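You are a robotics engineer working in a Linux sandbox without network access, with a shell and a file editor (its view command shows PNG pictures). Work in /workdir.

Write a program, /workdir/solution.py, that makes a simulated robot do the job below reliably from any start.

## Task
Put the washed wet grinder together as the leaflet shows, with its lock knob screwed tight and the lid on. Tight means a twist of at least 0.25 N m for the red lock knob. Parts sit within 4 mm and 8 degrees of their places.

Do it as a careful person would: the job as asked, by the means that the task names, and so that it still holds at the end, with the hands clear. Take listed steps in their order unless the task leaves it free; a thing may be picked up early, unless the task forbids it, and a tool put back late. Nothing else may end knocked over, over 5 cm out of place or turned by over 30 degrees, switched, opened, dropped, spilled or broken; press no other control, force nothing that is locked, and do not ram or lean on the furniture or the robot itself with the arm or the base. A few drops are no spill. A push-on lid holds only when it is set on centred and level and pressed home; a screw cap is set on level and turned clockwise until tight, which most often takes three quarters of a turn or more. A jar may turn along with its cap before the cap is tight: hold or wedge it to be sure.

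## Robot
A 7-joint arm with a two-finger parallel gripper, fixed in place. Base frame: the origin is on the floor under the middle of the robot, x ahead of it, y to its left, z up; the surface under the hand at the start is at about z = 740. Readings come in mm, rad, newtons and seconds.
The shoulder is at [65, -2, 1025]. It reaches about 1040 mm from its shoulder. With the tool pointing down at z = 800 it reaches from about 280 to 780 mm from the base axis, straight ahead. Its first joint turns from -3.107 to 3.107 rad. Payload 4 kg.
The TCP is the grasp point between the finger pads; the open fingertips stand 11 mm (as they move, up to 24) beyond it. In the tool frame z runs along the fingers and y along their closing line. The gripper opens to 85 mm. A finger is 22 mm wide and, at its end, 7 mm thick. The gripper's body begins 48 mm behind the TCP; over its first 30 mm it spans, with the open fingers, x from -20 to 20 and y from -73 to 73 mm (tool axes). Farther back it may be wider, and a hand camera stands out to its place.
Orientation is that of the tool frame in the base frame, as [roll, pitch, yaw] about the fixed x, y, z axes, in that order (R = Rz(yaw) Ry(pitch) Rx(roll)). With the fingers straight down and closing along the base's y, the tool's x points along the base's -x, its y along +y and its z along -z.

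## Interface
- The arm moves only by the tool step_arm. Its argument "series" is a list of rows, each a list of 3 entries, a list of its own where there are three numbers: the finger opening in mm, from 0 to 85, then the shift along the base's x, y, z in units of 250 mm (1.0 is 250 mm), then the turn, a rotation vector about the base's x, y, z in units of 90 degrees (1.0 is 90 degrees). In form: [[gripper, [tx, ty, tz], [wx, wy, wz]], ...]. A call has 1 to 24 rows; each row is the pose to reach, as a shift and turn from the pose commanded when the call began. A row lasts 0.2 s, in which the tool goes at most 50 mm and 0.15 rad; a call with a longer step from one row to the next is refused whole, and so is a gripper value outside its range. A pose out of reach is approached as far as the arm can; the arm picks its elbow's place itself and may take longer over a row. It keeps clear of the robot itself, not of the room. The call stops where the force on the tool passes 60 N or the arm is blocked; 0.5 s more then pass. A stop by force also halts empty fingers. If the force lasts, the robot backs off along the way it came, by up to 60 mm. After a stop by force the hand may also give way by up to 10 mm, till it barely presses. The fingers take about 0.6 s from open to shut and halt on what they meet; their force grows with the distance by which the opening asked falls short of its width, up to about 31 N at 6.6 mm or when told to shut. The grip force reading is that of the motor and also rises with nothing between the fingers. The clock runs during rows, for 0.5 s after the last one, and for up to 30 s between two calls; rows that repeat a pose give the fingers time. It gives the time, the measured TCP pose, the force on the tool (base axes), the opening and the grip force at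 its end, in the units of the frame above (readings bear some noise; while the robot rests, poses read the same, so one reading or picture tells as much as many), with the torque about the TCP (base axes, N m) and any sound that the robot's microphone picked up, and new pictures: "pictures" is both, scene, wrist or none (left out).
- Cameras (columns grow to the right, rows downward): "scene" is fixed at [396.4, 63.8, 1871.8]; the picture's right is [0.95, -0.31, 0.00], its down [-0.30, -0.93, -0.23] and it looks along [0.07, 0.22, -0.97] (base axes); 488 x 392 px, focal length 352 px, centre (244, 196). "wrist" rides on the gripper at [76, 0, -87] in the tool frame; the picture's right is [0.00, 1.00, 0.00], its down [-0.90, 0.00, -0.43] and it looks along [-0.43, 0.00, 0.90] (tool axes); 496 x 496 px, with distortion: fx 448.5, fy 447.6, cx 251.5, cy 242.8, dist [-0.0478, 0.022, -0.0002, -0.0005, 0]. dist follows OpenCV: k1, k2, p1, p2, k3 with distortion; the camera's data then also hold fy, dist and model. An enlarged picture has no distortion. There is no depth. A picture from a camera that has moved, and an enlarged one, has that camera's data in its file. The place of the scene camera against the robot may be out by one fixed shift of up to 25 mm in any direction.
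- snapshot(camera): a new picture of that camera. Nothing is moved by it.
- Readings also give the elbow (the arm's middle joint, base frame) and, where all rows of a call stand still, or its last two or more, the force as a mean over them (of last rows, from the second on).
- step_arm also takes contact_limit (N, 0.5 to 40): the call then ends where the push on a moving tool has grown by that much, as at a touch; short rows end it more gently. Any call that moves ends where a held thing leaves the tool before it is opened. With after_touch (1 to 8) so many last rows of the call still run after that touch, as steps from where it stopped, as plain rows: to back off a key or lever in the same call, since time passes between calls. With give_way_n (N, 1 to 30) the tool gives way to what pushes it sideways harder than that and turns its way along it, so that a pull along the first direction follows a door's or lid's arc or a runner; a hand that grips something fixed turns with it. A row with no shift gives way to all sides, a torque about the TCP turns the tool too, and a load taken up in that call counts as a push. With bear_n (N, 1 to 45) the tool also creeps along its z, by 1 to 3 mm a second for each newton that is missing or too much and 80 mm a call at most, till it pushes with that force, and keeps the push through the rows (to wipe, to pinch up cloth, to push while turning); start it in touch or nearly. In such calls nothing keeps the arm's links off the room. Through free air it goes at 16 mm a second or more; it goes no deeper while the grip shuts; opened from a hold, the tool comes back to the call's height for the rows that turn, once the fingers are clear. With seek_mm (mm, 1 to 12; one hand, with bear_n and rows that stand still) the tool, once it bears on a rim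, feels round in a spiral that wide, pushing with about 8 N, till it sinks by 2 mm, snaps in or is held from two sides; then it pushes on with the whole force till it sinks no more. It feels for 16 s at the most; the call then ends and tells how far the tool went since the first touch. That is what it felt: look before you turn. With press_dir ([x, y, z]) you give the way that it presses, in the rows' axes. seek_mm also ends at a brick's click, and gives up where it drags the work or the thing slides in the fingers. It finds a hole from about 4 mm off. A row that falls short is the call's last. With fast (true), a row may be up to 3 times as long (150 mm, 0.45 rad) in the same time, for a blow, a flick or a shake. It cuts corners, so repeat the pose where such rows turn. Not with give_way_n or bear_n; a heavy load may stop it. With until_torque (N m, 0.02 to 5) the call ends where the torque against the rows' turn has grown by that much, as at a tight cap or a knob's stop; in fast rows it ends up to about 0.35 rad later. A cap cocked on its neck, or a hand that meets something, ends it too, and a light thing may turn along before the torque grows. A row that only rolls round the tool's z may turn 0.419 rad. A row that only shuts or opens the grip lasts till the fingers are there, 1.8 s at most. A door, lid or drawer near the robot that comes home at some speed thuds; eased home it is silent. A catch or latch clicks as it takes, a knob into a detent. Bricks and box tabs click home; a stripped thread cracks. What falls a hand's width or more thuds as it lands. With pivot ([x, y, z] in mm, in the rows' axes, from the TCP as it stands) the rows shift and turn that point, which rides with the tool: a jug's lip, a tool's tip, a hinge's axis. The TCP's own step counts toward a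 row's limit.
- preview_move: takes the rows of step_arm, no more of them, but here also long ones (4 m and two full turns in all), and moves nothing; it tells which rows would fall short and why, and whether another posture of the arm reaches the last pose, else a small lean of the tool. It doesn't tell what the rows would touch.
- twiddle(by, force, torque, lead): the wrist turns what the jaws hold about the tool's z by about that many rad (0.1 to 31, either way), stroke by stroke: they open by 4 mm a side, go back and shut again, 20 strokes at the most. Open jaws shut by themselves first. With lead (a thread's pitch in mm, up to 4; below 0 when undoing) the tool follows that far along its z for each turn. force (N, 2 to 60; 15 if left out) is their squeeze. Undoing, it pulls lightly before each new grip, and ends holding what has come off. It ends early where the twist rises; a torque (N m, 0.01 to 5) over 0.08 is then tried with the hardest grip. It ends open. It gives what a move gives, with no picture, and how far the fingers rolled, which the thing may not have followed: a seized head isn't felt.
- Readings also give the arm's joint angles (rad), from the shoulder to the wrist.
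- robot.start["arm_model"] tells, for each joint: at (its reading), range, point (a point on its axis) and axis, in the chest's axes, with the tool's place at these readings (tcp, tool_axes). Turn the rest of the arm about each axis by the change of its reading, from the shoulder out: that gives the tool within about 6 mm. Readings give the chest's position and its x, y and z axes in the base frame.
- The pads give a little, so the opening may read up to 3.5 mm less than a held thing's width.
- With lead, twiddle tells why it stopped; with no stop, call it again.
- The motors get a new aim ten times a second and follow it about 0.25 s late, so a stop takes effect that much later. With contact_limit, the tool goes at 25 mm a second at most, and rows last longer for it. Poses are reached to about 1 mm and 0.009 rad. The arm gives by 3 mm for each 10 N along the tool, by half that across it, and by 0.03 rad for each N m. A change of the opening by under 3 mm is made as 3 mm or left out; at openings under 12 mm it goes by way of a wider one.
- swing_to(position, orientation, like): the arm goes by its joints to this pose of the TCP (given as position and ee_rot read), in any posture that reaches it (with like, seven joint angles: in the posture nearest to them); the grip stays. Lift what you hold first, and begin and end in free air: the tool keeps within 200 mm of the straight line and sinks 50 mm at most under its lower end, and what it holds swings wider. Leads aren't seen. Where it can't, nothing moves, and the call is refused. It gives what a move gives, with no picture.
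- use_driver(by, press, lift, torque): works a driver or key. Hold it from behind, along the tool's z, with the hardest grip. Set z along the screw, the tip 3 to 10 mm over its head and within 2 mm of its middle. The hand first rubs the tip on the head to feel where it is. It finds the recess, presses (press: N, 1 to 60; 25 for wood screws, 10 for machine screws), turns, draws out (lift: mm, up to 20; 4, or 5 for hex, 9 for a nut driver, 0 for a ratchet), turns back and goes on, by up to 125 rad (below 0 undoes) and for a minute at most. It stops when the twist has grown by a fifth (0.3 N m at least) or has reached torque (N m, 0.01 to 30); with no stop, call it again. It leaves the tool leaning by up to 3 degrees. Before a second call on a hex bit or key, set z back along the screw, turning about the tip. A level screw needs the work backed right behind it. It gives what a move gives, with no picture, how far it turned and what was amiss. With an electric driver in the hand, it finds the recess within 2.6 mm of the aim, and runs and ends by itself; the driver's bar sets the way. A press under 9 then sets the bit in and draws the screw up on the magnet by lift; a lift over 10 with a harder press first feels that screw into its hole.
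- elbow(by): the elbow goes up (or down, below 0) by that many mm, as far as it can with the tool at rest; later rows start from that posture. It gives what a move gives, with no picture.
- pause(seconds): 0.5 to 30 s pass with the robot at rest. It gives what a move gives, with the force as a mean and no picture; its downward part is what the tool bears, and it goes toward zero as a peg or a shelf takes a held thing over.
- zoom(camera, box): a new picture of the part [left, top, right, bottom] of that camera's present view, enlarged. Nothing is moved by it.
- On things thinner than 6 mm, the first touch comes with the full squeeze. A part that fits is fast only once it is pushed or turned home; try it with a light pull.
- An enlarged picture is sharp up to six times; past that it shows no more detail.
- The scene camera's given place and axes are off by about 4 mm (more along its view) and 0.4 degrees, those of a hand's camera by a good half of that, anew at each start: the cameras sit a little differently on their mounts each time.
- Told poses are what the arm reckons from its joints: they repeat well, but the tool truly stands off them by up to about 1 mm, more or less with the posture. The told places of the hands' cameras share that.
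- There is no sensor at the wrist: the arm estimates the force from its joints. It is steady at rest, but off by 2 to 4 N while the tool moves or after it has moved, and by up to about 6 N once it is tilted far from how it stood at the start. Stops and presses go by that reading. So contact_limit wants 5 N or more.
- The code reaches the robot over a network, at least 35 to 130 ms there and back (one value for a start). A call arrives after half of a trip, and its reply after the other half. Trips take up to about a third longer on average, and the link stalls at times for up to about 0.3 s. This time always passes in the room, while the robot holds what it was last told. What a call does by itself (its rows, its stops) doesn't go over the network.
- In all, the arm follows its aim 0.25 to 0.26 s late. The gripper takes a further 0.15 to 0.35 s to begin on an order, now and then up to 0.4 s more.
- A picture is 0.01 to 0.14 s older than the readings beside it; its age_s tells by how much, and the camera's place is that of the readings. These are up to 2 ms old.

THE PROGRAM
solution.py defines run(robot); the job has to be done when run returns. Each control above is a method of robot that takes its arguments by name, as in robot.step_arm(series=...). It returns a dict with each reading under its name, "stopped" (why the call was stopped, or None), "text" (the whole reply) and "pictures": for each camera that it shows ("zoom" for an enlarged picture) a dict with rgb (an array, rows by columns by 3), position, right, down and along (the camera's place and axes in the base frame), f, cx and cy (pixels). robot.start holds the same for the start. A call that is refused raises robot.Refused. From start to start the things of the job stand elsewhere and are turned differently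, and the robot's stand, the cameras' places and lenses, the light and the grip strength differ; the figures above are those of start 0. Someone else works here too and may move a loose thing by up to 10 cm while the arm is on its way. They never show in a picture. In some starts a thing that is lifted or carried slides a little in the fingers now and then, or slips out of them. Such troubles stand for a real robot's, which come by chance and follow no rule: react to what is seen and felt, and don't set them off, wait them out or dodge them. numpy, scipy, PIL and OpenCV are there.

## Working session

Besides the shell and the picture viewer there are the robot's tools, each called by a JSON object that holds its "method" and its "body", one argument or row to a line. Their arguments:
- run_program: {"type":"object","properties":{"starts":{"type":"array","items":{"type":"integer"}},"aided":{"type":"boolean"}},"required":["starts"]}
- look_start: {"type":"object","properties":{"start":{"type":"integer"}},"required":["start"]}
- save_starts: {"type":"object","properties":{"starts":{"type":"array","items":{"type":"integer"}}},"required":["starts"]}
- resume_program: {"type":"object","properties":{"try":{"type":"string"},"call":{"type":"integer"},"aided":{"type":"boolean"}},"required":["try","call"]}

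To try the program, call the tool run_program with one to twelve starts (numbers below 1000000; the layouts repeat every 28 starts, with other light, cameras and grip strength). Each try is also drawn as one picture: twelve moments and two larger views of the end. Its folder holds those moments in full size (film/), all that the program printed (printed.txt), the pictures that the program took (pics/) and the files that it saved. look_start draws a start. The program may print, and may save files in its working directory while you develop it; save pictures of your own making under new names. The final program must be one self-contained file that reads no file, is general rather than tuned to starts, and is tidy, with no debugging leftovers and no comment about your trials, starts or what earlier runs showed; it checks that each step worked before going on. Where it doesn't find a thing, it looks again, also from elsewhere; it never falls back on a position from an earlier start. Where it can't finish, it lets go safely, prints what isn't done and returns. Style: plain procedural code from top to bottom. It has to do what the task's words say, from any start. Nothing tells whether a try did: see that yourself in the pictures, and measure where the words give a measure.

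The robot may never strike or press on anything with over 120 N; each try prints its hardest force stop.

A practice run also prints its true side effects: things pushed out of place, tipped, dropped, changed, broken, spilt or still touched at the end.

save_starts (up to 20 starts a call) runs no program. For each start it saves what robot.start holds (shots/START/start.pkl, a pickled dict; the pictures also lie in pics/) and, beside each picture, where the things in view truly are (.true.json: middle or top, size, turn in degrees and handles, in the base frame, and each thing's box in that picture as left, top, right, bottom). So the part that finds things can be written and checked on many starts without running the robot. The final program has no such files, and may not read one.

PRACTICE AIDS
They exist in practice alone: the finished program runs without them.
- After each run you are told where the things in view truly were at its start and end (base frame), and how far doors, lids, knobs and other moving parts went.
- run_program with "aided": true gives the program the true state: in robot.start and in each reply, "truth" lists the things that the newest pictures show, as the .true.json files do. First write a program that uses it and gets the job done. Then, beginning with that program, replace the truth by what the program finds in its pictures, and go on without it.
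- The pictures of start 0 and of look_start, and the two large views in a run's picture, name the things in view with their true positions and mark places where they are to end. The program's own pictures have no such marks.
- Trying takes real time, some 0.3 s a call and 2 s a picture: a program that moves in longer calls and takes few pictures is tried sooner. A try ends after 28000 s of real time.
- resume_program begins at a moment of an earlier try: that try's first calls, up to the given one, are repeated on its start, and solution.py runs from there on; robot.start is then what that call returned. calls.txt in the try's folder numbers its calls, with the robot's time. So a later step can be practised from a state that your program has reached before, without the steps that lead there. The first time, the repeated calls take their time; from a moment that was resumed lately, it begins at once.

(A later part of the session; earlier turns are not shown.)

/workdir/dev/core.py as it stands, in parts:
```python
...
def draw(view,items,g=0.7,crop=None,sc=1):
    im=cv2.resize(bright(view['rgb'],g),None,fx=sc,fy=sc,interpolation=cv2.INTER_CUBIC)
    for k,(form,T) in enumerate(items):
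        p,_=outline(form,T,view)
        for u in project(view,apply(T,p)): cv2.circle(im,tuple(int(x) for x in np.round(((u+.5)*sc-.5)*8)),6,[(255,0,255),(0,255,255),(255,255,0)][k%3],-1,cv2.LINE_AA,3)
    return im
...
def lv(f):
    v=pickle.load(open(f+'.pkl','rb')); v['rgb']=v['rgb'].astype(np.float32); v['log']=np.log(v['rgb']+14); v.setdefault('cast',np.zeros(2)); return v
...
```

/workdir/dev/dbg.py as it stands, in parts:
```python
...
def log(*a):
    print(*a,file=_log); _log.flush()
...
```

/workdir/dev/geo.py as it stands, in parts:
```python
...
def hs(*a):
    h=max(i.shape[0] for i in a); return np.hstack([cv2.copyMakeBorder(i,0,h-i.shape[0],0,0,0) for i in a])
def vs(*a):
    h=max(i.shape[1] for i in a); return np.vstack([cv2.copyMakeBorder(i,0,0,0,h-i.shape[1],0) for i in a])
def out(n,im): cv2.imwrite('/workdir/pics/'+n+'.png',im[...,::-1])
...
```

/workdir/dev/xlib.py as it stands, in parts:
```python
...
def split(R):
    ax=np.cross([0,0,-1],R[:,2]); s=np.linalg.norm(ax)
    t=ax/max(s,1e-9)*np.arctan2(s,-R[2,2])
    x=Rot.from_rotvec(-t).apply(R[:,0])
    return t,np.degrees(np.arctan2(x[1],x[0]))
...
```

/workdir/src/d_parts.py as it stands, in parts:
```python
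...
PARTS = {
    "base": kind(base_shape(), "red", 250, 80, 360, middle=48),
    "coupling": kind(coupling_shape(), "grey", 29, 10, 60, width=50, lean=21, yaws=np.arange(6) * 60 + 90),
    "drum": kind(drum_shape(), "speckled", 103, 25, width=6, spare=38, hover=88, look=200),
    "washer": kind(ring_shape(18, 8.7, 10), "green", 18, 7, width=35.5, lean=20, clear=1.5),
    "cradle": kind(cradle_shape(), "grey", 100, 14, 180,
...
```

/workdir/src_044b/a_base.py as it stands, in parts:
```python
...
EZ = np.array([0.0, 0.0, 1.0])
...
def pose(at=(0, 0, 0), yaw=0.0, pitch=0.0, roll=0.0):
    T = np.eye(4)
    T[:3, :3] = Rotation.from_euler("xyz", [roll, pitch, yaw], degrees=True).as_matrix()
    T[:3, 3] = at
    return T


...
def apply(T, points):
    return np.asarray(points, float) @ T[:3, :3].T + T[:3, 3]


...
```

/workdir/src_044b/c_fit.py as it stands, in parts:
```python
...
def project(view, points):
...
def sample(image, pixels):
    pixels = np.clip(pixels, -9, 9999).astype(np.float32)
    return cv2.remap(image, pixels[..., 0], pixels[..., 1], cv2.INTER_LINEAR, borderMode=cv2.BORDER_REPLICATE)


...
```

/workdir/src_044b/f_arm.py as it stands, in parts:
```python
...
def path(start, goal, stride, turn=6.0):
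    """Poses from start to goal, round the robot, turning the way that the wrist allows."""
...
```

```bash
cd /workdir && cat src/h_take.py src/g_look.py src/d_parts.py
```

```text
# ---------------------------------------------------------------- taking parts

def pinch(part, T, yaw, lean):
    """The tool's pose for a grip across the part's upright axis.

    The axis passes `ahead` mm in front of the fingertips' middle;
    their lowest corner is `clear` mm over the part's origin.
    """
    R = hand((0, 0, 0), yaw, lean)
    rise = part["clear"] + (part["ahead"] + 11) * np.sin(np.radians(lean))
    return shifted(R, T[:3, 3] + rise * EZ - apply(R, (part["ahead"], 0, fingertip(part["width"]))))


def tipping(T):
    """The way that the drum is tipped: to the right and somewhat toward the robot, which spares the shoulder."""
    return azimuth(T[:3, 3]) - 110


def rim_grip(T, tilt=0.0):
    """The tool's pose deep on the left of the drum's rim, with the drum tipped by `tilt` over its foot.

    The wet drum is too heavy to hang by a squeeze alone. Held so, its own weight wedges the wall between one
    fingertip and the other finger's knuckle, and the tilt keeps that wedge from forcing the fingers apart.
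    """
    drum = pose(T[:3, 3], tipping(T)) @ pose((107, 0, -min(tilt, 4)), 0, tilt) @ pose((-107, 0, 0), 20)
    return drum @ pose((-105, 8, 80.5), 0, -1) @ hand((0, 0, 0), 90, 10)


def is_second(world, name):
    """Whether the first of the two stones or wipers is in already."""
    return any(n == name for n, _ in world["mounted"])


def grasp_at(part, T, yaw, least=0):
    """The grip with that yaw which leans least and lets the arm hover over the part."""
    for lean in np.arange(max(least, part["lean"]), 46):
        if part is PARTS["stone"]:
            grasp = pose(T[:3, 3], yaw, 0, lean * np.sign(wrap(azimuth(T[:3, 3]) - yaw))) @ pinch(part, np.eye(4), 0, 0)
        else:
            grasp = pinch(part, T, yaw, lean)
        if max(stretch(grasp), stretch(shifted(grasp, part["hover"] * EZ))) < REACH - 4:
            break
    return grasp


def crowding(world, name, grasp):
    """How many points of the open hand lie within the other loose parts at this pose."""
    width = min(85, PARTS[name]["width"] + PARTS[name]["spare"]) + 2
    points = np.mgrid[-21:22:6, -75:76:3, -70:26:5].reshape(3, -1).T
    points = apply(grasp, points[inside(points, finger_solids(width), 2)])
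    return sum(inside(apply(inv(T), points), PARTS[n]["form"]["solids"], 1).sum()
               for n, poses in world["loose"].items() for T in poses[n == name:]
               if n != "base" and apart(T, grasp) < 200)


def grasp_for(arm, world, name, T, lean=0):
    """The grip on the part that keeps clear of its neighbours, has not failed before, and is easiest on the arm."""
    part, facing = PARTS[name], azimuth(T[:3, 3])
    if name == "drum":
        return rim_grip(T)
    if name == "wiper" and is_second(world, name):
        # It goes in the other way round, so it is taken with the camera toward the robot.
        return pinch(dict(part, ahead=-part["ahead"]), T, yaw_of(T) + 180, 0)

    def cost(yaw):
        grasp = grasp_at(part, T, yaw, lean)
        untried = min((abs(wrap(yaw - other, 180)) for other in arm["blocked"]), default=0)
        overreach = max(0, stretch(grasp) - REACH)
        return abs(wrap(yaw - facing)) - 2 * untried + 20 * crowding(world, name, grasp) + 50 * overreach

    yaws = facing + np.arange(-90, 91, 15) if part["yaws"] is None else yaw_of(T) + np.array(part["yaws"])
    return grasp_at(part, T, min(yaws, key=cost), lean)


def part_view(arm, part, T):
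    return close_view(arm, T[:3, 3] + part["level"] * EZ, (18 if part is PARTS["drum"] else part["radius"]) + 14)


def measure(part, T, views, shift, height, tilt, turn):
    """Fits the part in enlarged views, given how unsure its place, height, tilt and turn are."""
    turn = turn if part["period"] else 0
    spans = [shift, shift, height if height > 2 else 0, 0, 0, turn]
    found, share = fit(part["form"], T, views, [shift, shift, height, tilt, tilt, turn], spans)
    log("  fit", _n[0] - 1, found[:3, 3], "yaw %.1f tilt %.1f share %.2f moved" % (yaw_of(found), tilt_of(found), share), np.round(step_of(inv(T) @ found), 1))  #D
    return found, share


def come_over(arm, world, name):
    """Brings the open hand over the part, following it if it has been moved. Gives its pose and the grip on it."""
    part, loose = PARTS[name], world["loose"][name]

    def over(T, height):
        grasp = grasp_for(arm, world, name, T)
        return shifted(grasp, np.r_[(T - grasp)[:2, 3] * (name == "drum"), height])

    if not loose:
        loose.append(search(arm, world, name, world["base"]))
    for _ in range(6):
        T = loose[0]
        arm["grip"] = min(85, part["width"] + part["spare"])
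        look = over(T, part["look"])
        nearby = apart(tool_pose(arm), look) < 150 and apart(look, world["base"]) > 330
        travel(arm, look, look[2, 3] if nearby else CLEAR_HEIGHT)
        views = from_both_sides(arm, 70, lambda: wrist_view(arm)) if name == "wiper" else [wrist_view(arm)]
        seen = recognise(world, name, views, T)
        if seen is None or apart(seen, T) > 9: log("MOVED", name, T[:2, 3], None if seen is None else seen[:2, 3]); tell(arm, name)  #D
        loose[0] = search(arm, world, name, T) if seen is None else seen
        if seen is None or apart(seen, T) > 25:
            continue
        if part["period"] and abs(wrap(yaw_of(seen) - yaw_of(T), part["period"])) > 25:
            continue
        T = pose(np.r_[seen[:2, 3], T[2, 3]], yaw_of(seen))
        if abs(wrap(yaw_of(over(T, 0)) - yaw_of(look))) > 10:
            move(arm, within_reach(over(T, part["look"])))
        if not move(arm, over(T, part["hover"]), 10, contact_limit=10):
            raise Mishap("something is in the way")
        found, share = measure(part, T, [part_view(arm, part, T)], 4, 0.5, 0.3, 4)
        if share > 0.45:
            loose[0] = pose(found[:3, 3], yaw_of(found))
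            return loose[0], loose[0] @ inv(T) @ grasp_for(arm, world, name, T)
    raise Mishap("it could not be made out")


def take(arm, world, name, T=None):
    """Picks the part up, from the pose T if that is known, and notes its pose in the tool's frame."""
    part = PARTS[name]
    if T is None:
        T, grasp = come_over(arm, world, name)
    else:
        T = pose(apply(T, part["level"] * EZ) - part["level"] * EZ, yaw_of(T))
        # The hand leans as it did at the tray, so that it can take the part back there.
        lean = round(180 - tilt_of(grasp_for(arm, world, name, world["loose"][name][0])))
        arm["grip"], grasp = min(85, part["width"] + part["spare"]), grasp_for(arm, world, name, T, lean)
        travel(arm, shifted(grasp, 100 * EZ))
    move(arm, shifted(grasp, max(part["hover"], tool_pose(arm)[2, 3] - grasp[2, 3] - 5) * EZ))
    if slide(arm, grasp[:3, 3] + 6 * EZ - tool_pose(arm)[:3, 3], 5, contact_limit=8):
        slide(arm, grasp[:3, 3] - tool_pose(arm)[:3, 3], 2, contact_limit=8)
    if tool_pose(arm)[2, 3] > grasp[2, 3] + (5 if name == "drum" else 3):
        arm["blocked"].append(yaw_of(grasp))
        raise Mishap("the fingers met something")
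    width = grip(arm, 0)
    show(arm, " shut")  #D
    if abs(width - part["width"]) > (4.5 if name == "drum" else 3.5):
        raise Mishap("the fingers did not close on it")
    held = inv(tool_pose(arm)) @ T
    if name == "stone":
        held = pose(held[:3, 3], 0, 0, 180)
    held[1, 3] = 0
    arm["left"], arm["load"] = None, dict(name=name, part=part, held=held, hang=0, origin=world["loose"][name][0])
    if name == "drum":
        lift_drum(arm, T)
    else:
        slide(arm, 40 * EZ, 8)


def lift_drum(arm, T):
    """Tips the drum over its foot, which bears it meanwhile, and lifts it briskly at that tilt and toward the robot."""
    hanging = pose(T[:3, 3] + MOUTH * EZ, tipping(T)) @ pose(yaw=20) @ DRUM_SWING @ pose(yaw=-20)
    arm["load"].update(part=WALL, held=inv(tool_pose(arm)) @ hanging, hang=28, gap=2.0)
    follow(arm, [rim_grip(T, tilt) for tilt in np.arange(2.5, 36, 2.5)])
    show(arm, " tipped")  #D
    inward = min(0, 600 - np.hypot(*(T[:3, 3] - SHOULDER)[:2])) * toward(azimuth(T[:3, 3]))
    clear, high = [shifted(rim_grip(T, 28), up * EZ + part * inward) for up, part in ((45, 0.15), (140, 1))]
    if not follow(arm, path(tool_pose(arm), clear, 11) + path(clear, high, 12)):
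        move(arm, high, 5)
    show(arm, " lifted"); tell(arm, "drum")  #D
    if arm["reading"]["wrist_force"][2] > -9:
        raise Mishap("its weight is not felt")


def check_drum(arm):
    """Corrects the drum's pose in the hand: its sag by how far it has wedged the fingers apart, the rest by sight."""
    load = arm["load"]
    load["held"] = pose(roll=0.62 * (opening(arm) - load["gap"])) @ load["held"]
    load["gap"], T, views = opening(arm), load_pose(arm) @ pose(yaw=20), [wrist_view(arm)]
    found, _ = fit(WALL["foot"], T, views, [3, 6, 2, 2, 1, 0], [4, 10, 0, 0, 0, 0])
    found, share = fit(WALL["form"], found, views, [2, 3, 3, 3, 2, 0], [0, 0, 0, 4, 3, 0])
    log("  wall", _n[0] - 1, "share %.2f moved" % share, np.round(step_of(inv(T) @ found), 1))  #D
    if share > 0.4:
        load["held"] = inv(tool_pose(arm)) @ found @ pose(yaw=-20)


def check_load(arm):
    """Looks at the held part and corrects its pose in the hand, as it may have slid or swung between the pads."""
    load, part, tool = arm["load"], arm["load"]["part"], tool_pose(arm)
    form, views = placed_shape(load["held"], part["form"]), [part_view(arm, part, load_pose(arm))]
    found, share = fit(form, tool, views, [1.5, 1, 1, 0.4, 0.4, 1.5], [2.5, 1.5, 0, 0, 0, 0])
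    slips = [(x, 0, z) for x in range(-9, 10, 3) for z in range(-9, 10, 3) if np.hypot(x, z) < 11]
    moved, moved_share = best_of(fit(form, tool @ pose(slip), views, [6, 1, 6, 0.4, 0.4, 1.5], [1.5, 0, 1.5, 0, 0, 0])
                                 for slip in slips)
    for swing in (0, -10, 10, -20, 20) * part["swings"]:
        swung, swung_share = fit(form, tool @ pose(pitch=swing), views, [6, 1, 6, 0.7, 6, 1.5], [9, 0, 9, 0, 5, 0])
        swung_share -= 0.004 * abs(step_of(inv(tool) @ swung)[4])
        moved, moved_share = best_of([(moved, moved_share), (swung, swung_share)])
    log("  held", _n[0] - 1, "%.2f %.2f" % (share, moved_share), np.round(step_of(inv(tool) @ moved), 1))  #D
    if moved_share > share + part["sure"]:
        found, share = moved, moved_share
        if np.abs(step_of(inv(tool) @ moved)).max() > 4: log("SLID")  #D
    if share < 0.45:
        raise Mishap("it is not seen in the fingers")
    load["held"] = inv(tool) @ found @ load["held"]
    tell(arm, load["name"], load_pose(arm))  #D


def holding_at(arm, at, yaw):
    """The tool's pose that holds the part at that place with that yaw: upright, or tilted as it has to hang."""
    return pose(at, yaw, arm["load"]["hang"]) @ inv(arm["load"]["held"])


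def yaw_for(arm, hand_yaw):
    """The held part's yaw when the hand has that yaw."""
    return hand_yaw - yaw_of(inv(arm["load"]["held"]))


def carry(arm, at, yaw):
    """Takes the held part to that place, passing over the grinder's shaft."""
    name = arm["load"]["name"]
    goal = holding_at(arm, at, yaw)
    hangs = goal[2, 3] - at[2] + RESTING[name] - TRAY + 1.8 * arm["load"]["hang"]
    travel(arm, goal, TABLE + TIP + 30 + hangs, 26 if name in ("drum", "stone", "lid") else 36)


def lower(arm, z, stride):
    """Lowers the held part to the height z. Tells whether it got there without a touch."""
    way = z - load_height(arm)
    return way > -0.5 or slide(arm, way * EZ, stride, contact_limit=13 if arm["load"]["name"] == "drum" else 6)


def release(arm, rise):
    """Opens the fingers a little and draws the hand straight up."""
    show(arm, " low %.1f" % load_height(arm))  #D
    arm["left"] = load_pose(arm)
    let_go(arm, 40 if arm["load"]["name"] == "drum" else arm["load"]["part"]["width"] + 11)
    slide(arm, rise * EZ)


def set_down(arm):
    """Puts the held part back where it was taken from."""
    name, T = arm["load"]["name"], arm["load"]["origin"]
    if name == "drum":
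        arm["load"]["hang"] = 28
        carry(arm, T[:3, 3] + 110 * EZ, tipping(T))
        move(arm, rim_grip(T, 25), 5, contact_limit=25)
        follow(arm, [rim_grip(T, tilt) for tilt in np.arange(22.5, -1, -2.5)], contact_limit=30)
    else:
        def cost(yaw):
            goal = holding_at(arm, T[:3, 3] + 30 * EZ, yaw)
            return abs(wrist_turn(goal)) + 50 * max(0, stretch(goal) - REACH)

        carry(arm, T[:3, 3] + 30 * EZ, min(yaw_of(T) + np.arange(0, 360, PARTS[name]["period"] or 10), key=cost))
        if lower(arm, T[2, 3] + 6, 5):
            lower(arm, T[2, 3] - 5, 1)
    release(arm, PARTS[name]["hover"] + 10)


# ---------------------------------------------------------------- looking round

def start_arm(robot):
    """The arm's state. load: the part in the hand; left: where it left the hand; blocked: yaws of failed grips."""
    lens = make_view(robot.snapshot(camera="wrist")["pictures"]["wrist"])
    return dict(robot=robot, reading=robot.start, grip=85, load=None, left=None, blocked=[],
                lens=lens, correction=np.eye(4), cast=np.zeros(2))


def calibrate_camera(arm):
    """Corrects the wrist camera's told place by how it sees the open fingers, trying another background if need be."""
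    results = [(np.eye(4), 0.5)]
    for _ in range(3):
        results.append(calibrate([wrist_view(arm, box) for box in ([0, 290, 150, 440], [346, 290, 496, 440])], 85.3))
        log("calibrate", step_of(results[-1][0]), results[-1][1])  #D
        if results[-1][1] > 0.82:
            break
        slide(arm, (60, -60, 20))
    arm["correction"] = best_of(results)[0]


def tray_bearings(arm):
    """Directions that cover the blue trays in the scene camera's picture."""
    view = make_view(arm["robot"].snapshot(camera="scene")["pictures"]["scene"])
    grid = square(SHOULDER * [1, 1, 0] + TRAY * EZ, 95, 10)
    blue = cv2.erode(from_above(view, "blue", grid)[0], np.ones((3, 3))) > 0.6
    out = (grid - SHOULDER)[blue & (np.linalg.norm((grid - SHOULDER)[..., :2], axis=2) > 330)]
    bearings = [b for b in heading(out.T) if abs(b) < 115]
    low, high = np.percentile(bearings, [1, 99]) if len(bearings) > 50 else (-100, 100)
    return np.linspace(low, high, int((high - low) / 25) + 2)


def sweep(arm, bearings, radius, distance):
    """Pictures from high up, round the robot."""
    here = azimuth(tool_pose(arm)[:3, 3])
    bearings = np.unique(np.clip(bearings, -100, 100))
    if abs(bearings[0] - here) > abs(bearings[-1] - here):
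        bearings = bearings[::-1]
    return [overview(arm, SHOULDER + radius * toward(bearing), distance) for bearing in bearings]


def taken(world, name, T):
    """Whether another part is known to lie at that place."""
    return any(apart(T, other) < 0.6 * PARTS[n]["radius"] + 4 for n, poses in world["loose"].items()
               for other in poses if n not in (name, "base"))


def survey(arm, world):
    """Finds the base and all the parts, looking from other places for those that it misses."""
    bearings, loose = tray_bearings(arm), world["loose"]
    between = np.linspace(bearings[0] - 12, bearings[-1] + 12, len(bearings) + 1)
    for plan in ((bearings, 660, 620), (between, 560, 480), (between, 780, 520), (np.linspace(-105, 105, 8), 660, 620)):
        views = sweep(arm, *plan)
        arm["cast"] = colour_cast(views)
        views = [dict(view, cast=arm["cast"]) for view in views]
        missing = [name for name in PARTS if len(loose[name]) < PARTS[name]["count"]]
        found = [(score, name, T) for name in missing for score, T in candidates(name, views)]
        for score, name, T in sorted(found, key=lambda c: -c[0]):
            new = all(apart(T, other) > 45 for other in loose[name]) and (name == "base" or not taken(world, name, T))
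            if score > 1.4 and new and len(loose[name]) < PARTS[name]["count"]:
                loose[name].append(T)
                log("found", name, T[:2, 3], "%.0f %.2f" % (yaw_of(T), score))  #D
        if all(len(loose[name]) == PARTS[name]["count"] for name in PARTS):
            break
    if not loose["base"]:
        raise Unfinished("the grinder's base was not found")
    world["base"] = loose["base"][0]
    world["cradle"] = world["base"] @ pose(SEATS["cradle"] * EZ)
    if loose["drum"] and loose["lid"]:
        # The drum's socket is out of sight; the best guess is that it lies square to its tray.
        at = loose["drum"][0][:3, 3]
        loose["drum"][0] = pose(at, heading(loose["lid"][0][:3, 3] - at) - 90)


def recognise(world, name, views, near, leeway=0.0):
    """The part's pose in the views, or None. Away from where it is expected it has to look more convincing."""
    best, found = (1.15 if name == "drum" else 1.35) - leeway, None
    for score, T in candidates(name, views, near):
        from_base = apply(inv(middle_of("base", world["base"])), T[:3, 3])
        mounted = name != "base" and (np.abs(from_base[:2]) < (180, 130)).all()
        twin = any(apart(T, other) < 45 for other in world["loose"][name][1:])
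        away = apart(middle_of(name, T), middle_of(name, near))
        doubt = min(0.2, away / 100) + away / 2000 + 0.3 * (taken(world, name, T) or twin) + mounted
        log("  cand", name, T[:3, 3], "%.0f %.2f -%.2f" % (yaw_of(T), score, doubt)) if score > 1.3 and doubt < 0.1 or score > 1.5 else 0  #D
        if score - doubt > best:
            best, found = score - doubt, T if PARTS[name]["period"] else pose(T[:3, 3], yaw_of(near))
    return found


def look_round(arm, world, name, near, leeway=0.0):
    """Looks for a part round a place, from two sides. Gives its pose or None."""
    arm["grip"], left = 85, toward(azimuth(near[:3, 3]) + 90)
    views = [overview(arm, near[:3, 3] + aside * left, 620 if name == "base" else 450) for aside in (-70, 70)]
    return recognise(world, name, views, near, leeway)


def search(arm, world, name, near):
    """Looks for a part that is not where it was expected: round that place, then everywhere, then less strictly."""
    log("SEARCH", name, near[:3, 3])  #D
    near = pose(np.r_[near[:2, 3], RESTING[name]], yaw_of(near))
    T = look_round(arm, world, name, near)
    for radius in (540, 760):
        if T is None:
            views = sweep(arm, np.arange(-60, 49, 21) + azimuth(world["base"][:3, 3]), radius, 520)
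            T = recognise(world, name, views, near)
    if T is None:
        T = look_round(arm, world, name, near, leeway=0.2)
    if T is None:
        raise Unfinished("the %s was not found" % name)
    return T


# ---------------------------------------------------------------- the parts

def kind(form, colour, radius, level, period=0, count=1, **habits):
    """level: the height of what is seen of it; period: the turn after which it looks the same (0 if round)."""
    usual = dict(middle=0,  # how far along its x the middle of its colour lies
                 plain=0.45,  # the share of its edges that shows at its seat
                 sure=0.03,  # how much better a fit has to be to show that it has slid in the fingers
                 swings=True,  # whether a picture can tell how it has swung between the pads
                 yaws=None, lean=0, clear=2.0, ahead=0.0,  # how it is gripped
                 spare=16,  # how much wider than it the fingers open
                 look=110, hover=32)  # the heights over the grip from which it is looked at
    return usual | habits | dict(form=form, colour=colour, radius=radius, level=level, period=period, count=count)


PARTS = {
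    "base": kind(base_shape(), "red", 250, 80, 360, middle=48),
    "coupling": kind(coupling_shape(), "grey", 29, 10, 60, width=50, lean=21, yaws=np.arange(6) * 60 + 90),
    "drum": kind(drum_shape(), "speckled", 103, 25, width=6, spare=38, hover=88, look=200),
    "washer": kind(ring_shape(18, 8.7, 10), "green", 18, 7, width=35.5, lean=20, clear=1.5),
    "cradle": kind(cradle_shape(), "grey", 100, 14, 180,
                   width=54, lean=20, clear=3.0, ahead=18.0, hover=50, yaws=[90, 270]),
    "stone": kind(stone_shape(), "speckled", 48, 0, 180, 2, plain=0.28,
                  width=80, clear=-10.0, hover=65, yaws=[0, 180]),
    "wiper": kind(wiper_shape(), "orange", 45, 10, 360, 2, middle=17, plain=0.25, sure=0.11,
                  width=8, clear=9.0, ahead=-8.0, spare=22, look=150, yaws=[0]),
    "sleeve": kind(ring_shape(15, 4.7, 20), "grey", 15, 12, width=29.5, clear=5.0),
    "spring": kind(spring_shape(), "grey", 9, 12, plain=0.52, sure=0.08, swings=False, width=19, lean=10, clear=4.0),
    "collar": kind(ring_shape(16, 4.7, 9), "brass", 16, 6, width=31.5, lean=8, clear=1.5, ahead=-2.0),
    "knob": kind(knob_shape(), "red", 23, 19, 60, width=43.5, clear=9.0, yaws=np.arange(6) * 60),
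    "lid": kind(lid_shape(), "red", 18, 73, sure=0.1, swings=False, width=35, clear=62.0, ahead=-5.0),
}
HUB = dict(width=50, clear=27.0, ahead=2.5)  # the drum, as it is turned on the shaft
WALL = dict(width=6, foot=wall_shape((107, 0.5)), form=wall_shape((107, 0.5), (103, 123)))  # the drum, as it is carried
DRUM_SWING = pose((1.5, -7.5, 0), roll=-2.7)  # how it settles in the fingers as they take its weight
RESTING = dict.fromkeys(PARTS, TRAY) | dict(base=TABLE, stone=TRAY + 40, wiper=TRAY + 38)
SEATS = dict(coupling=85, drum=87, washer=133, cradle=143, sleeve=177, spring=197, collar=219, knob=234.7, lid=206)
TOPS = dict(wiper=(25.5, 2.5), lid=(78, 1.4))  # how high their tops are felt under a press, and the slack in that
ORDER = ["coupling", "drum", "washer", "cradle", "stone", "stone", "wiper", "wiper",
         "sleeve", "spring", "collar", "knob", "lid"]

# Hues, as the logarithms of red and of blue over green. "sheen" is orange that mirrors a lamp or a tray.
HUES = dict(grey=(-0.08, -0.07), blue=(-0.50, 0.32), green=(-0.78, -0.48), brass=(0.07, -0.68),
            orange=(0.41, -0.63), sheen=(0.27, -0.25), red=(0.65, 0.02))
TRAY_HUE = np.array([-0.44, 0.30])
```

```bash
cd /workdir && awk '/== stone/{f=1} f' runs/048_start137/log.txt | cut -c1-220 | tail -32; grep -n "" runs/048_start137/calls.txt | tail -24 | cut -c1-260
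```

```text
== stone 275.1
  cand stone [ 566.9 -281.4  784. ] 89 1.74 -0.01
  cand stone [ 566.9 -281.4  784. ] 89 1.72 -0.01
  fit 42 [ 566.8 -281.3  783.8] yaw 89.2 tilt 0.0 share 0.70 moved [ 0.1  0.  -0.2 -0.   0.   0.2]
 shut t292 [566.5, -281.6, 786.8] F [-1.6, 0.5, 0.3] g 79.6 39.5 j3/7 [-18. -74.]   
  held 43 0.53 0.74 [-0.1  0.   2.9  0.  -0.  -0. ]
  ERR stone [-0.5 -0.   0.2] tilt 0.5/5
 low 906.2 t312 [536.0, 37.7, 912.0] F [-0.5, 1.7, -7.2] g 79.6 39.4 j3/7 [-26. -98.]   
  fit 45 [535.9  40.5 892.9] yaw -79.5 tilt 0.4 share 0.46 moved [-1.7  0.  -1.2 -0.   0.8  0.6]
  fit 45 [536.3  36.2 898. ] yaw -80.3 tilt 0.6 share 0.43 moved [ 2.6 -0.3  3.9 -0.  -0.1 -0.2]
CHECK stone share 0.46 [-1.7  0.  -1.2 -0.   0.8  0.6] colour 0.88
  off [-0.3  1.7 -1.2] 0.4
  off [-0.3  1.7 -1.2] 0.4
  fit 46 [526.7  90.6 884.1] yaw -80.4 tilt 0.1 share 0.88 moved [ 0.7 -0.5  0.4  0.1  0.4 -0.3]
TRUE stone ([537.0, 40.0, 894.0], -80.0, 6) ([566.0, -401.0, 784.0], -91.0, 1)
== stone 317.1
  cand stone [ 565.5 -401.2  784.1] 89 1.78 -0.02
  cand stone [ 565.5 -401.2  784. ] 89 1.76 -0.02
  fit 48 [ 565.  -401.4  783.8] yaw 89.2 tilt 0.0 share 0.70 moved [-0.2  0.5 -0.2 -0.   0.   0. ]
 shut t333 [565.0, -401.5, 786.9] F [1.4, 0.9, 0.4] g 79.6 39.5 j3/7 [-17. -61.]   
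  held 49 0.70 0.71 [ 0.4  0.3  1.  -0.   0.4  0.1]
  ERR stone [-0.2  0.2  0.6] tilt 0.4/2
 low 922.7 t354 [518.2, 142.1, 926.7] F [-1.5, 1.1, -4.0] g 79.6 39.3 j3/7 [-58.  50.] stopped in row 4: the force on the tool changed by as much as was asked; the commanded pose now lies on the ro  
  fit 51 [517.3 141.9 893.4] yaw 99.6 tilt 0.1 share 0.57 moved [-1.4  0.7 -0.6  0.  -0.2  0.1]
  fit 51 [519.8 145.2 905.6] yaw 100.2 tilt 0.0 share 0.47 moved [ 1.4 -2.3 11.6  0.1 -0.1  0.6]
CHECK stone share 0.57 [-1.4  0.7 -0.6  0.  -0.2  0.1] colour 0.88
  off [-0.5 -1.5 -0.6] 0.1
  off [-0.5 -1.5 -0.6] 0.1
  fit 52 [527.2  91.8 884.1] yaw -79.3 tilt 0.1 share 0.88 moved [-1.   0.7  0.  -0.1 -0.   1.2]
TRUE stone ([537.0, 36.0, 894.0], -80.0, 6) ([517.0, 143.0, 894.0], 99.0, 4)
193:193 326.2 s step_arm
194:194 329.3 s step_arm
195:195 330.6 s step_arm
196:196 332.7 s step_arm
197:197 334.2 s step_arm
198:198 339.6 s step_arm
199:199 344.1 s step_arm
200:200 344.1 s zoom
201:201 345.2 s snapshot
202:202 346.0 s step_arm
203:203 348.5 s step_arm
204:204 349.3 s step_arm
205:205 353.0 s step_arm
206:206 354.5 s step_arm
207:207 356.1 s step_arm
208:208 357.8 s step_arm
209:209 358.7 s step_arm
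210:210 358.8 s zoom
211:211 359.9 s step_arm
212:212 360.0 s zoom
213:213 360.3 s zoom
214:214 360.4 s snapshot
215:215 361.5 s step_arm
216:216 362.7 s step_arm
```

```bash
cd /workdir && awk '/== stone/{f=1} f' runs/048_start200/log.txt | cut -c1-220 | head -50; cat dev/core.py | head -80; grep -n "def stone_shape" -A22 src/b_shapes.py; grep -n "def cradle_shape" -A30 src/b_shapes.py
```

```text
== stone 319.3
  cand stone [722.7 236.7 784.2] 133 1.78 -0.02
  cand stone [722.7 236.7 784.2] 133 1.76 -0.02
  cand stone [640.3 323.8 784.3] 133 1.65 -0.56
  fit 34 [722.  236.7 784. ] yaw 133.3 tilt 0.1 share 0.74 moved [0.6 0.5 0.  0.  0.1 0. ]
 shut t337 [722.1, 236.5, 787.2] F [0.9, -0.9, 0.9] g 80.0 20.0 j3/7 [  1. -66.]   
  held 35 0.77 0.79 [ 0.1  0.5  0.2 -0.   0.7 -0.1]
  ERR stone [-0.1  1.1 -0.1] tilt 0.2/1
 low 908.2 t357 [420.1, 492.9, 911.5] F [2.6, -0.3, -6.0] g 80.0 19.8 j3/7 [ -2. -89.]   
  fit 37 [418.5 491.7 893.7] yaw -28.8 tilt 2.3 share 0.35 moved [-0.4 -0.5 -1.   0.  -1.7  5.5]
  fit 37 [420.  490.  903.7] yaw -31.8 tilt 0.6 share 0.47 moved [ 1.9 -1.   9.  -0.   0.2  2.5]
CHECK stone share 0.47 [ 1.9 -1.   9.  -0.   0.2  2.5] colour 0.86
  off [ 0.9 -1.9  9. ] 0.6
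  fit 39 [419.6 491.4 894.1] yaw -31.9 tilt 1.3 share 0.48 moved [ 0.6 -0.2 -0.6  0.   1.8  2.4]
  fit 39 [422.1 494.  907.3] yaw -31.7 tilt 0.9 share 0.63 moved [ 1.4  3.5 12.6 -0.  -0.2  2.6]
CHECK stone share 0.63 [ 1.4  3.5 12.6 -0.  -0.2  2.6] colour 0.83
  off [ 3.   2.1 12.6] 0.9
MISHAP it is not in its place t372 [446.4, 451.2, 1027.1] F [1.0, -2.0, -0.1] g 85.3 0.0 j3/7 [-24.  -2.]   
TRUE stone ([640.0, 324.0, 784.0], -47.0, 1) ([420.0, 494.0, 894.0], -33.0, 6)
  fit 41 [420.4 491.  894.3] yaw -32.4 tilt 1.7 share 0.51 moved [ 1.6 -0.  -0.4 -0.   2.3  1.9]
  fit 41 [419.1 497.1 910.8] yaw -32.1 tilt 2.3 share 0.59 moved [-2.8  4.3 16.1  0.  -1.6  2.3]
CHECK stone share 0.51 [ 1.6 -0.  -0.4 -0.   2.3  1.9] colour 0.87
  off [ 1.3 -0.9 -0.4] 1.7
  fit 42 [375.4 522.5 883.9] yaw -31.6 tilt 0.6 share 0.78 moved [ 0.   0.5 -0.2 -0.1  0.1  2.7]
TRUE stone ([640.0, 324.0, 784.0], -47.0, 1) ([420.0, 494.0, 894.0], -33.0, 6)
== stone 379.0
  cand stone [639.8 323.6 784.2] 133 1.75 -0.01
  cand stone [639.8 323.6 784.1] 133 1.75 -0.01
  fit 44 [639.2 323.5 783.9] yaw 133.3 tilt 0.1 share 0.74 moved [ 0.4  0.6 -0.1  0.   0.1  0.2]
 shut t397 [638.9, 323.8, 787.6] F [1.6, -1.3, 3.0] g 79.5 20.3 j3/7 [ -1. -76.]   
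  held 45 0.68 0.68 [-1.  -0.2  0.5  0.   0.1  0.1]
  ERR stone [ 0.4  0.3 -0.4] tilt 0.1/1
 low 907.2 t421 [329.5, 552.5, 911.3] F [1.9, -0.2, -4.3] g 79.5 19.9 j3/7 [-28.  72.]   
  fit 47 [330.4 549.3 892.6] yaw 146.5 tilt 0.4 share 0.45 moved [-1.1  0.7 -0.9 -0.  -0.4 -1.8]
  fit 47 [323.9 549.6 889.2] yaw 147.0 tilt 0.3 share 0.40 moved [ 4.5  3.9 -4.2  0.  -0.5 -1.4]
CHECK stone share 0.45 [-1.1  0.7 -0.9 -0.  -0.4 -1.8] colour 0.87
  off [ 0.6 -1.2 -0.9] 0.4
  off [ 0.6 -1.2 -0.9] 0.4
  fit 48 [373.7 522.7 884. ] yaw -32.2 tilt 0.0 share 0.83 moved [-1.5 -0.7  0.1 -0.3  0.4 -0.6]
TRUE stone ([331.0, 550.0, 894.0], 146.0, 4) ([421.0, 493.0, 894.0], -33.0, 6)
import pickle, sys, os, glob
for _f in sorted(glob.glob('/workdir/src/[a-e]_*.py')): exec(compile(open(_f).read(),_f,'exec'))
np.set_printoptions(precision=2,suppress=True,linewidth=160)
from geo import load, hs, vs, out, bright, grid
def draw(view,items,g=0.7,crop=None,sc=1):
    im=cv2.resize(bright(view['rgb'],g),None,fx=sc,fy=sc,interpolation=cv2.INTER_CUBIC)
    for k,(form,T) in enumerate(items):
        p,_=outline(form,T,view)
        for u in project(view,apply(T,p)): cv2.circle(im,tuple(int(x) for x in np.round(((u+.5)*sc-.5)*8)),6,[(255,0,255),(0,255,255),(255,255,0)][k%3],-1,cv2.LINE_AA,3)
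    return im
def orth(view,o,ex,ey,w,h,s,g=0.7,step=5):
    a,b=np.meshgrid((np.arange(int(w*s))+.5)/s-w/2,h/2-(np.arange(int(h*s))+.5)/s)
    X=np.array(o)+a[...,None]*np.array(ex)+b[...,None]*np.array(ey)
    return grid(bright(sample(view['rgb'],project(view,X)),g),s,step)
def lv(f):
    v=pickle.load(open(f+'.pkl','rb')); v['rgb']=v['rgb'].astype(np.float32); v['log']=np.log(v['rgb']+14); v.setdefault('cast',np.zeros(2)); return v
def rays(view,u):
    K=np.array([[view['focal'][0],0,view['centre'][0]],[0,view['focal'][1],view['centre'][1]],[0,0,1]])
    n=cv2.undistortPoints(np.atleast_2d(u).astype(float)[:,None],K,np.array(view['dist'],float))[:,0]
    return np.c_[n,np.ones(len(n))]@view['camera'][:3,:3].T
def onz(view,u,z):
    d=rays(view,u); c=view['camera'][:3,3]; return c+d*((z-c[2])/d[:,2])[:,None]
137:def stone_shape():
138-    """Its frame lies in the middle of the axle, which runs along x."""
139-    lying = pose(pitch=90)
140-    lines = [apply(lying, circle(r, side * z)) for r, z in ((12, 25.2), (5, 34)) for side in (-1, 1)]
141-    rods = [(-21 * EX, 21 * EX, 40.0), (26 * EX, 33 * EX, 5.0), (-26 * EX, -33 * EX, 5.0)]
142-    return shape(lines, [placed(lying, cylinder(39.5, -25, 25))], rods, grain=2.0)
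143-
144-
145-def wiper_shape():
146-    """Its head, blade and peg. Its frame lies where the peg leaves the head; the blade hangs on the side of +x."""
147-    pieces = [(-7.5, 41.5, -3.8, 3.8, 3, 27.7), (15.3, 41.5, -3, 3, -37.7, 3), (-3.8, 3.8, -3.8, 3.8, -11.5, 3)]
148-    return shape([edge for piece in pieces for edge in block_edges(*piece)], [block(*piece) for piece in pieces], gap=2)
149-
150-
151-def knob_shape():
152-    def star(z):
153-        line = circle(1, z, 96)
154-        line[:, :2] *= (21.7 - 1.3 * np.cos(6 * np.linspace(0, 2 * np.pi, 97)))[:, None]
155-        return line
156-    return shape([star(25), star(11.5)], [cylinder(21.7, 11.5, 25)])
157-
158-
159-def lid_shape():
122:def cradle_shape():
123-    lines = [rectangle(-17.7, 17.7, -17.7, 17.7, 34), rectangle(-6.2, 6.2, -5.2, 5.2, 34)]
124-    solids = [block(-17.7, 17.7, -17.7, 17.7, 0, 34)]
125-    for side in (pose(), pose(yaw=180)):
126-        own = [rectangle(-4.4, 4.4, 54, 62.8, 16), [(-12, 49, 16), (-12, 68.6, 16), (12, 68.6, 16), (12, 49, 16)]]
127-        for s in (-1, 1):
128-            own += [[(s * 13, 48.6, 16), (s * 84, 48.6, 16)], [(s * 28, 42.8, 16), (s * 78, 42.8, 16)]]
129-            own += [[(x, s * 42, 17), (x, s * 15, 24), (x, s * 9, 24)] for x in (25.6, 80.4, 87.6)]
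130-        lines += [apply(side, line) for line in own]
131-        solids += [placed(side, b) for b in (block(-85, 85, 42.8, 48.6, 0, 16), block(-12, 12, 48, 68.6, 0, 16),
132-                                             block(18, 25.6, -45, 45, 0, 16), block(18, 25.6, -15, 15, 0, 24),
133-                                             block(80.4, 87.6, -45, 45, 0, 16), block(80.4, 87.6, -15, 15, 0, 24))]
134-    return shape(lines, solids, gap=2.5)
135-
136-
137-def stone_shape():
138-    """Its frame lies in the middle of the axle, which runs along x."""
139-    lying = pose(pitch=90)
140-    lines = [apply(lying, circle(r, side * z)) for r, z in ((12, 25.2), (5, 34)) for side in (-1, 1)]
141-    rods = [(-21 * EX, 21 * EX, 40.0), (26 * EX, 33 * EX, 5.0), (-26 * EX, -33 * EX, 5.0)]
142-    return shape(lines, [placed(lying, cylinder(39.5, -25, 25))], rods, grain=2.0)
143-
144-
145-def wiper_shape():
146-    """Its head, blade and peg. Its frame lies where the peg leaves the head; the blade hangs on the side of +x."""
147-    pieces = [(-7.5, 41.5, -3.8, 3.8, 3, 27.7), (15.3, 41.5, -3, 3, -37.7, 3), (-3.8, 3.8, -3.8, 3.8, -11.5, 3)]
148-    return shape([edge for piece in pieces for edge in block_edges(*piece)], [block(*piece) for piece in pieces], gap=2)
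149-
150-
151-def knob_shape():
152-    def star(z):
```

```bash
cd /workdir/dev && cat > t_s1.py <<'E'
from core import *
f=PARTS['stone']['form']
A=pose((419.6,491.4,894.1),-31.9); B=pose((422.1,494,907.3),-31.7)
ims=[draw(lv('../runs/048_start200/v%03d'%k),[(f,A),(f,B)]) for k in (36,37,38,39)]
ims=[cv2.resize(i,(500,500)) for i in ims]
out('a',vs([hs(ims[:2]),hs(ims[2:])]))
E
python3 t_s1.py
```

```text
Traceback (most recent call last):
  File "/workdir/dev/t_s1.py", line 6, in <module>
    out('a',vs([hs(ims[:2]),hs(ims[2:])]))
                ~~^^^^^^^^^
  File "/workdir/dev/geo.py", line 41, in hs
    h=max(i.shape[0] for i in a); return np.hstack([cv2.copyMakeBorder(i,0,h-i.shape[0],0,0,0) for i in a])
  File "/workdir/dev/geo.py", line 41, in <genexpr>
    h=max(i.shape[0] for i in a); return np.hstack([cv2.copyMakeBorder(i,0,h-i.shape[0],0,0,0) for i in a])
          ^^^^^^^
AttributeError: 'list' object has no attribute 'shape'
```

View /workdir/pics/a.png

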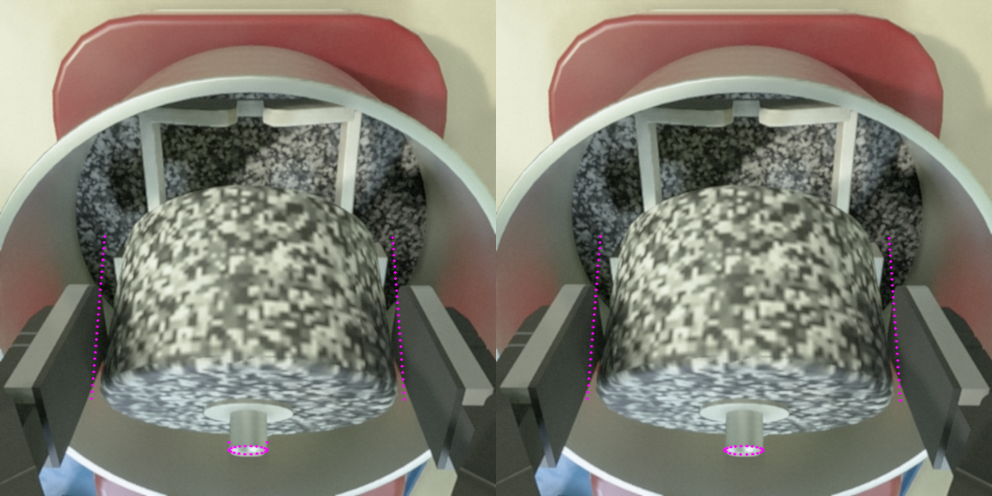

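```bash
cd /workdir/dev && sed -i 's/vs(\[hs(ims\[:2\]),hs(ims\[2:\])\])/vs(hs(*ims[:2]),hs(*ims[2:]))/' t_s1.py && python3 t_s1.py
```

```text
(no output)
```

View /workdir/pics/a.png

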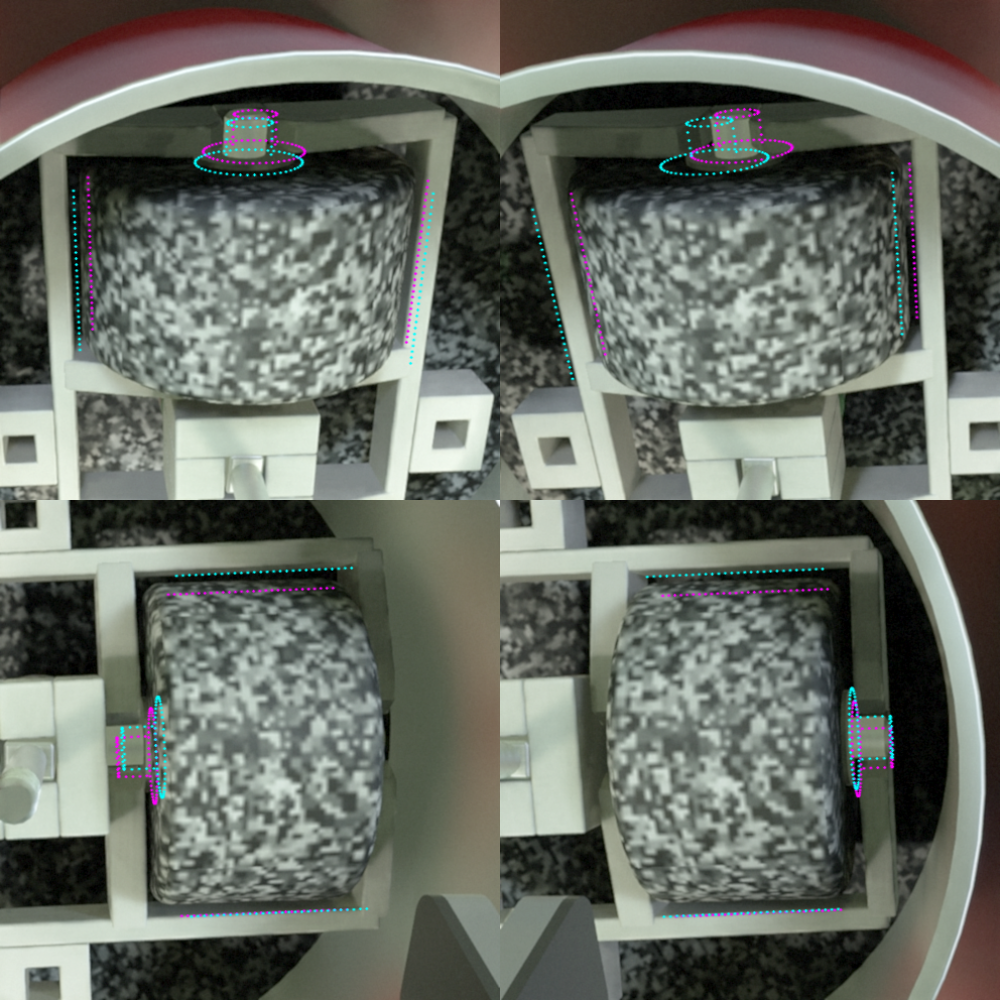

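```bash
cd /workdir/dev && grep -n "^def " ../src/c_fit.py ../src/e_find.py | cut -c1-150 && grep -n "def sample" -A8 ../src/*.py | cut -c1-160 && cat > t_s2.py <<'E'
from core import *
import re
def stone_lift(seat, views):
    x, y = np.mgrid[-12:12.1:0.5, -14:14.1:0.5]
    crown = apply(seat, np.stack([x, y, np.sqrt(40 ** 2 - y ** 2)], -1))
    def likeness(lift):
        a, b = (sample(view["log"], project(view, crown + lift * EZ))[..., 1].ravel() for view in views)
        return np.corrcoef(a, b)[0, 1]
    L=np.arange(-12,36,0.5); s=np.array([likeness(l) for l in L]); k=s.argmax()
    return L[k], s[k], s[np.abs(L-L[k])>7].max()
rows=[]
for d in sorted(glob.glob('../runs/0[34]*_start*')):
    if not os.path.exists(d+'/log.txt'): continue
    lines=open(d+'/log.txt').read().split('\n')
    for i,l in enumerate(lines):
        if l.startswith('CHECK stone'):
            m=re.match(r'\s+fit (\d+) \[(.*?)\] yaw (\S+) .* moved \[(.*?)\]',lines[i-2])
            if not m: continue
            n=int(m[1]); p=np.array(m[2].split(),float); mv=np.array(m[4].split(),float)
            yaw=float(m[3])-mv[5]
            seat=pose(p-apply(pose(yaw=yaw),mv[:3]),yaw)
            try: views=[lv(d+'/v%03d'%k) for k in (n-1,n)]
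            except Exception as e: continue
            r=stone_lift(seat,views)
            rows.append((d[8:],n,seat[2,3],)+r)
import collections
a=np.array([r[2:] for r in rows]); print(len(a)); print(np.percentile(np.c_[a,a[:,0]+a[:,1]],[0,5,50,95,100],axis=0))
for r in rows:
    if abs(r[3])>2.5 or r[4]<0.7: print(r[0],r[1],np.array(r[2:]))
E
python3 t_s2.py
```

```text
../src/c_fit.py:3:def make_view(picture, correction=None, opening=None):
../src/c_fit.py:21:def project(view, points):
../src/c_fit.py:33:def in_picture(view, pixels, margin=2):
../src/c_fit.py:38:def sample(image, pixels):
../src/c_fit.py:43:def inside(points, solids, margin):
../src/c_fit.py:47:def hidden(points, eye, solids):
../src/c_fit.py:60:def outline(form, T, view):
../src/c_fit.py:83:def edge_profiles(form, T, view, reach, blur):
../src/c_fit.py:114:def nearest_edges(found, reach):
../src/c_fit.py:126:def best_step(form, T, views, spans):
../src/c_fit.py:147:def fit(form, T, views, doubt, spans=None, reach=1.2):
../src/c_fit.py:180:def best_of(fits):
../src/c_fit.py:184:def calibrate(views, opening):
../src/e_find.py:3:def hues(view):
../src/e_find.py:7:def colour_cast(views):
../src/e_find.py:14:def colour_map(view, colour):
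../src/e_find.py:27:def square(centre, cells, cell):
../src/e_find.py:33:def unhidden(view):
../src/e_find.py:44:def from_above(view, colour, points):
../src/e_find.py:51:def silhouette(part, yaw, eye, cells, cell):
../src/e_find.py:60:def matches(part, views, centre, span, count, near=None):
../src/e_find.py:94:def share_round(views, colour, T, radius):
../src/e_find.py:101:def colour_share(part, T, views):
../src/e_find.py:111:def candidates(name, views, near=None):
../src/e_find.py:139:def middle_of(name, T):
../src/e_find.py:143:def turned_about(name, T):
../src/e_find.py:148:def blade_side(views, T):
../src/e_find.py:160:def settle(part, T, views):
../src/c_fit.py:38:def sample(image, pixels):
../src/c_fit.py-39-    pixels = np.clip(pixels, -9, 9999).astype(np.float32)
../src/c_fit.py-40-    return cv2.remap(image, pixels[..., 0], pixels[..., 1], cv2.INTER_LINEAR, borderMode=cv2.BORDER_REPLICATE)
../src/c_fit.py-41-
../src/c_fit.py-42-
../src/c_fit.py-43-def inside(points, solids, margin):
../src/c_fit.py-44-    return np.any([(points @ solid[:, :3].T <= solid[:, 3] + margin).all(1) for solid in solids], 0)
../src/c_fit.py-45-
../src/c_fit.py-46-
109
[[893.3   -5.5    0.61   0.06 889.2 ]
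 [893.74  -2.     0.74   0.13 892.4 ]
 [894.6   -1.     0.93   0.29 893.6 ]
 [895.56   0.3    0.98   0.48 894.66]
 [896.3    0.5    0.99   0.53 895.1 ]]
038_start122 37 [893.7   -0.5    0.66   0.32]
038_start130 41 [896.3   -3.     0.98   0.46]
039_start141 37 [893.9    0.5    0.68   0.25]
048_start200 37 [894.7   -3.     0.91   0.3 ]
048_start200 39 [894.7   -4.     0.87   0.14]
048_start200 41 [894.7   -5.5    0.97   0.14]
048_start200 47 [893.5   -1.5    0.61   0.29]
```

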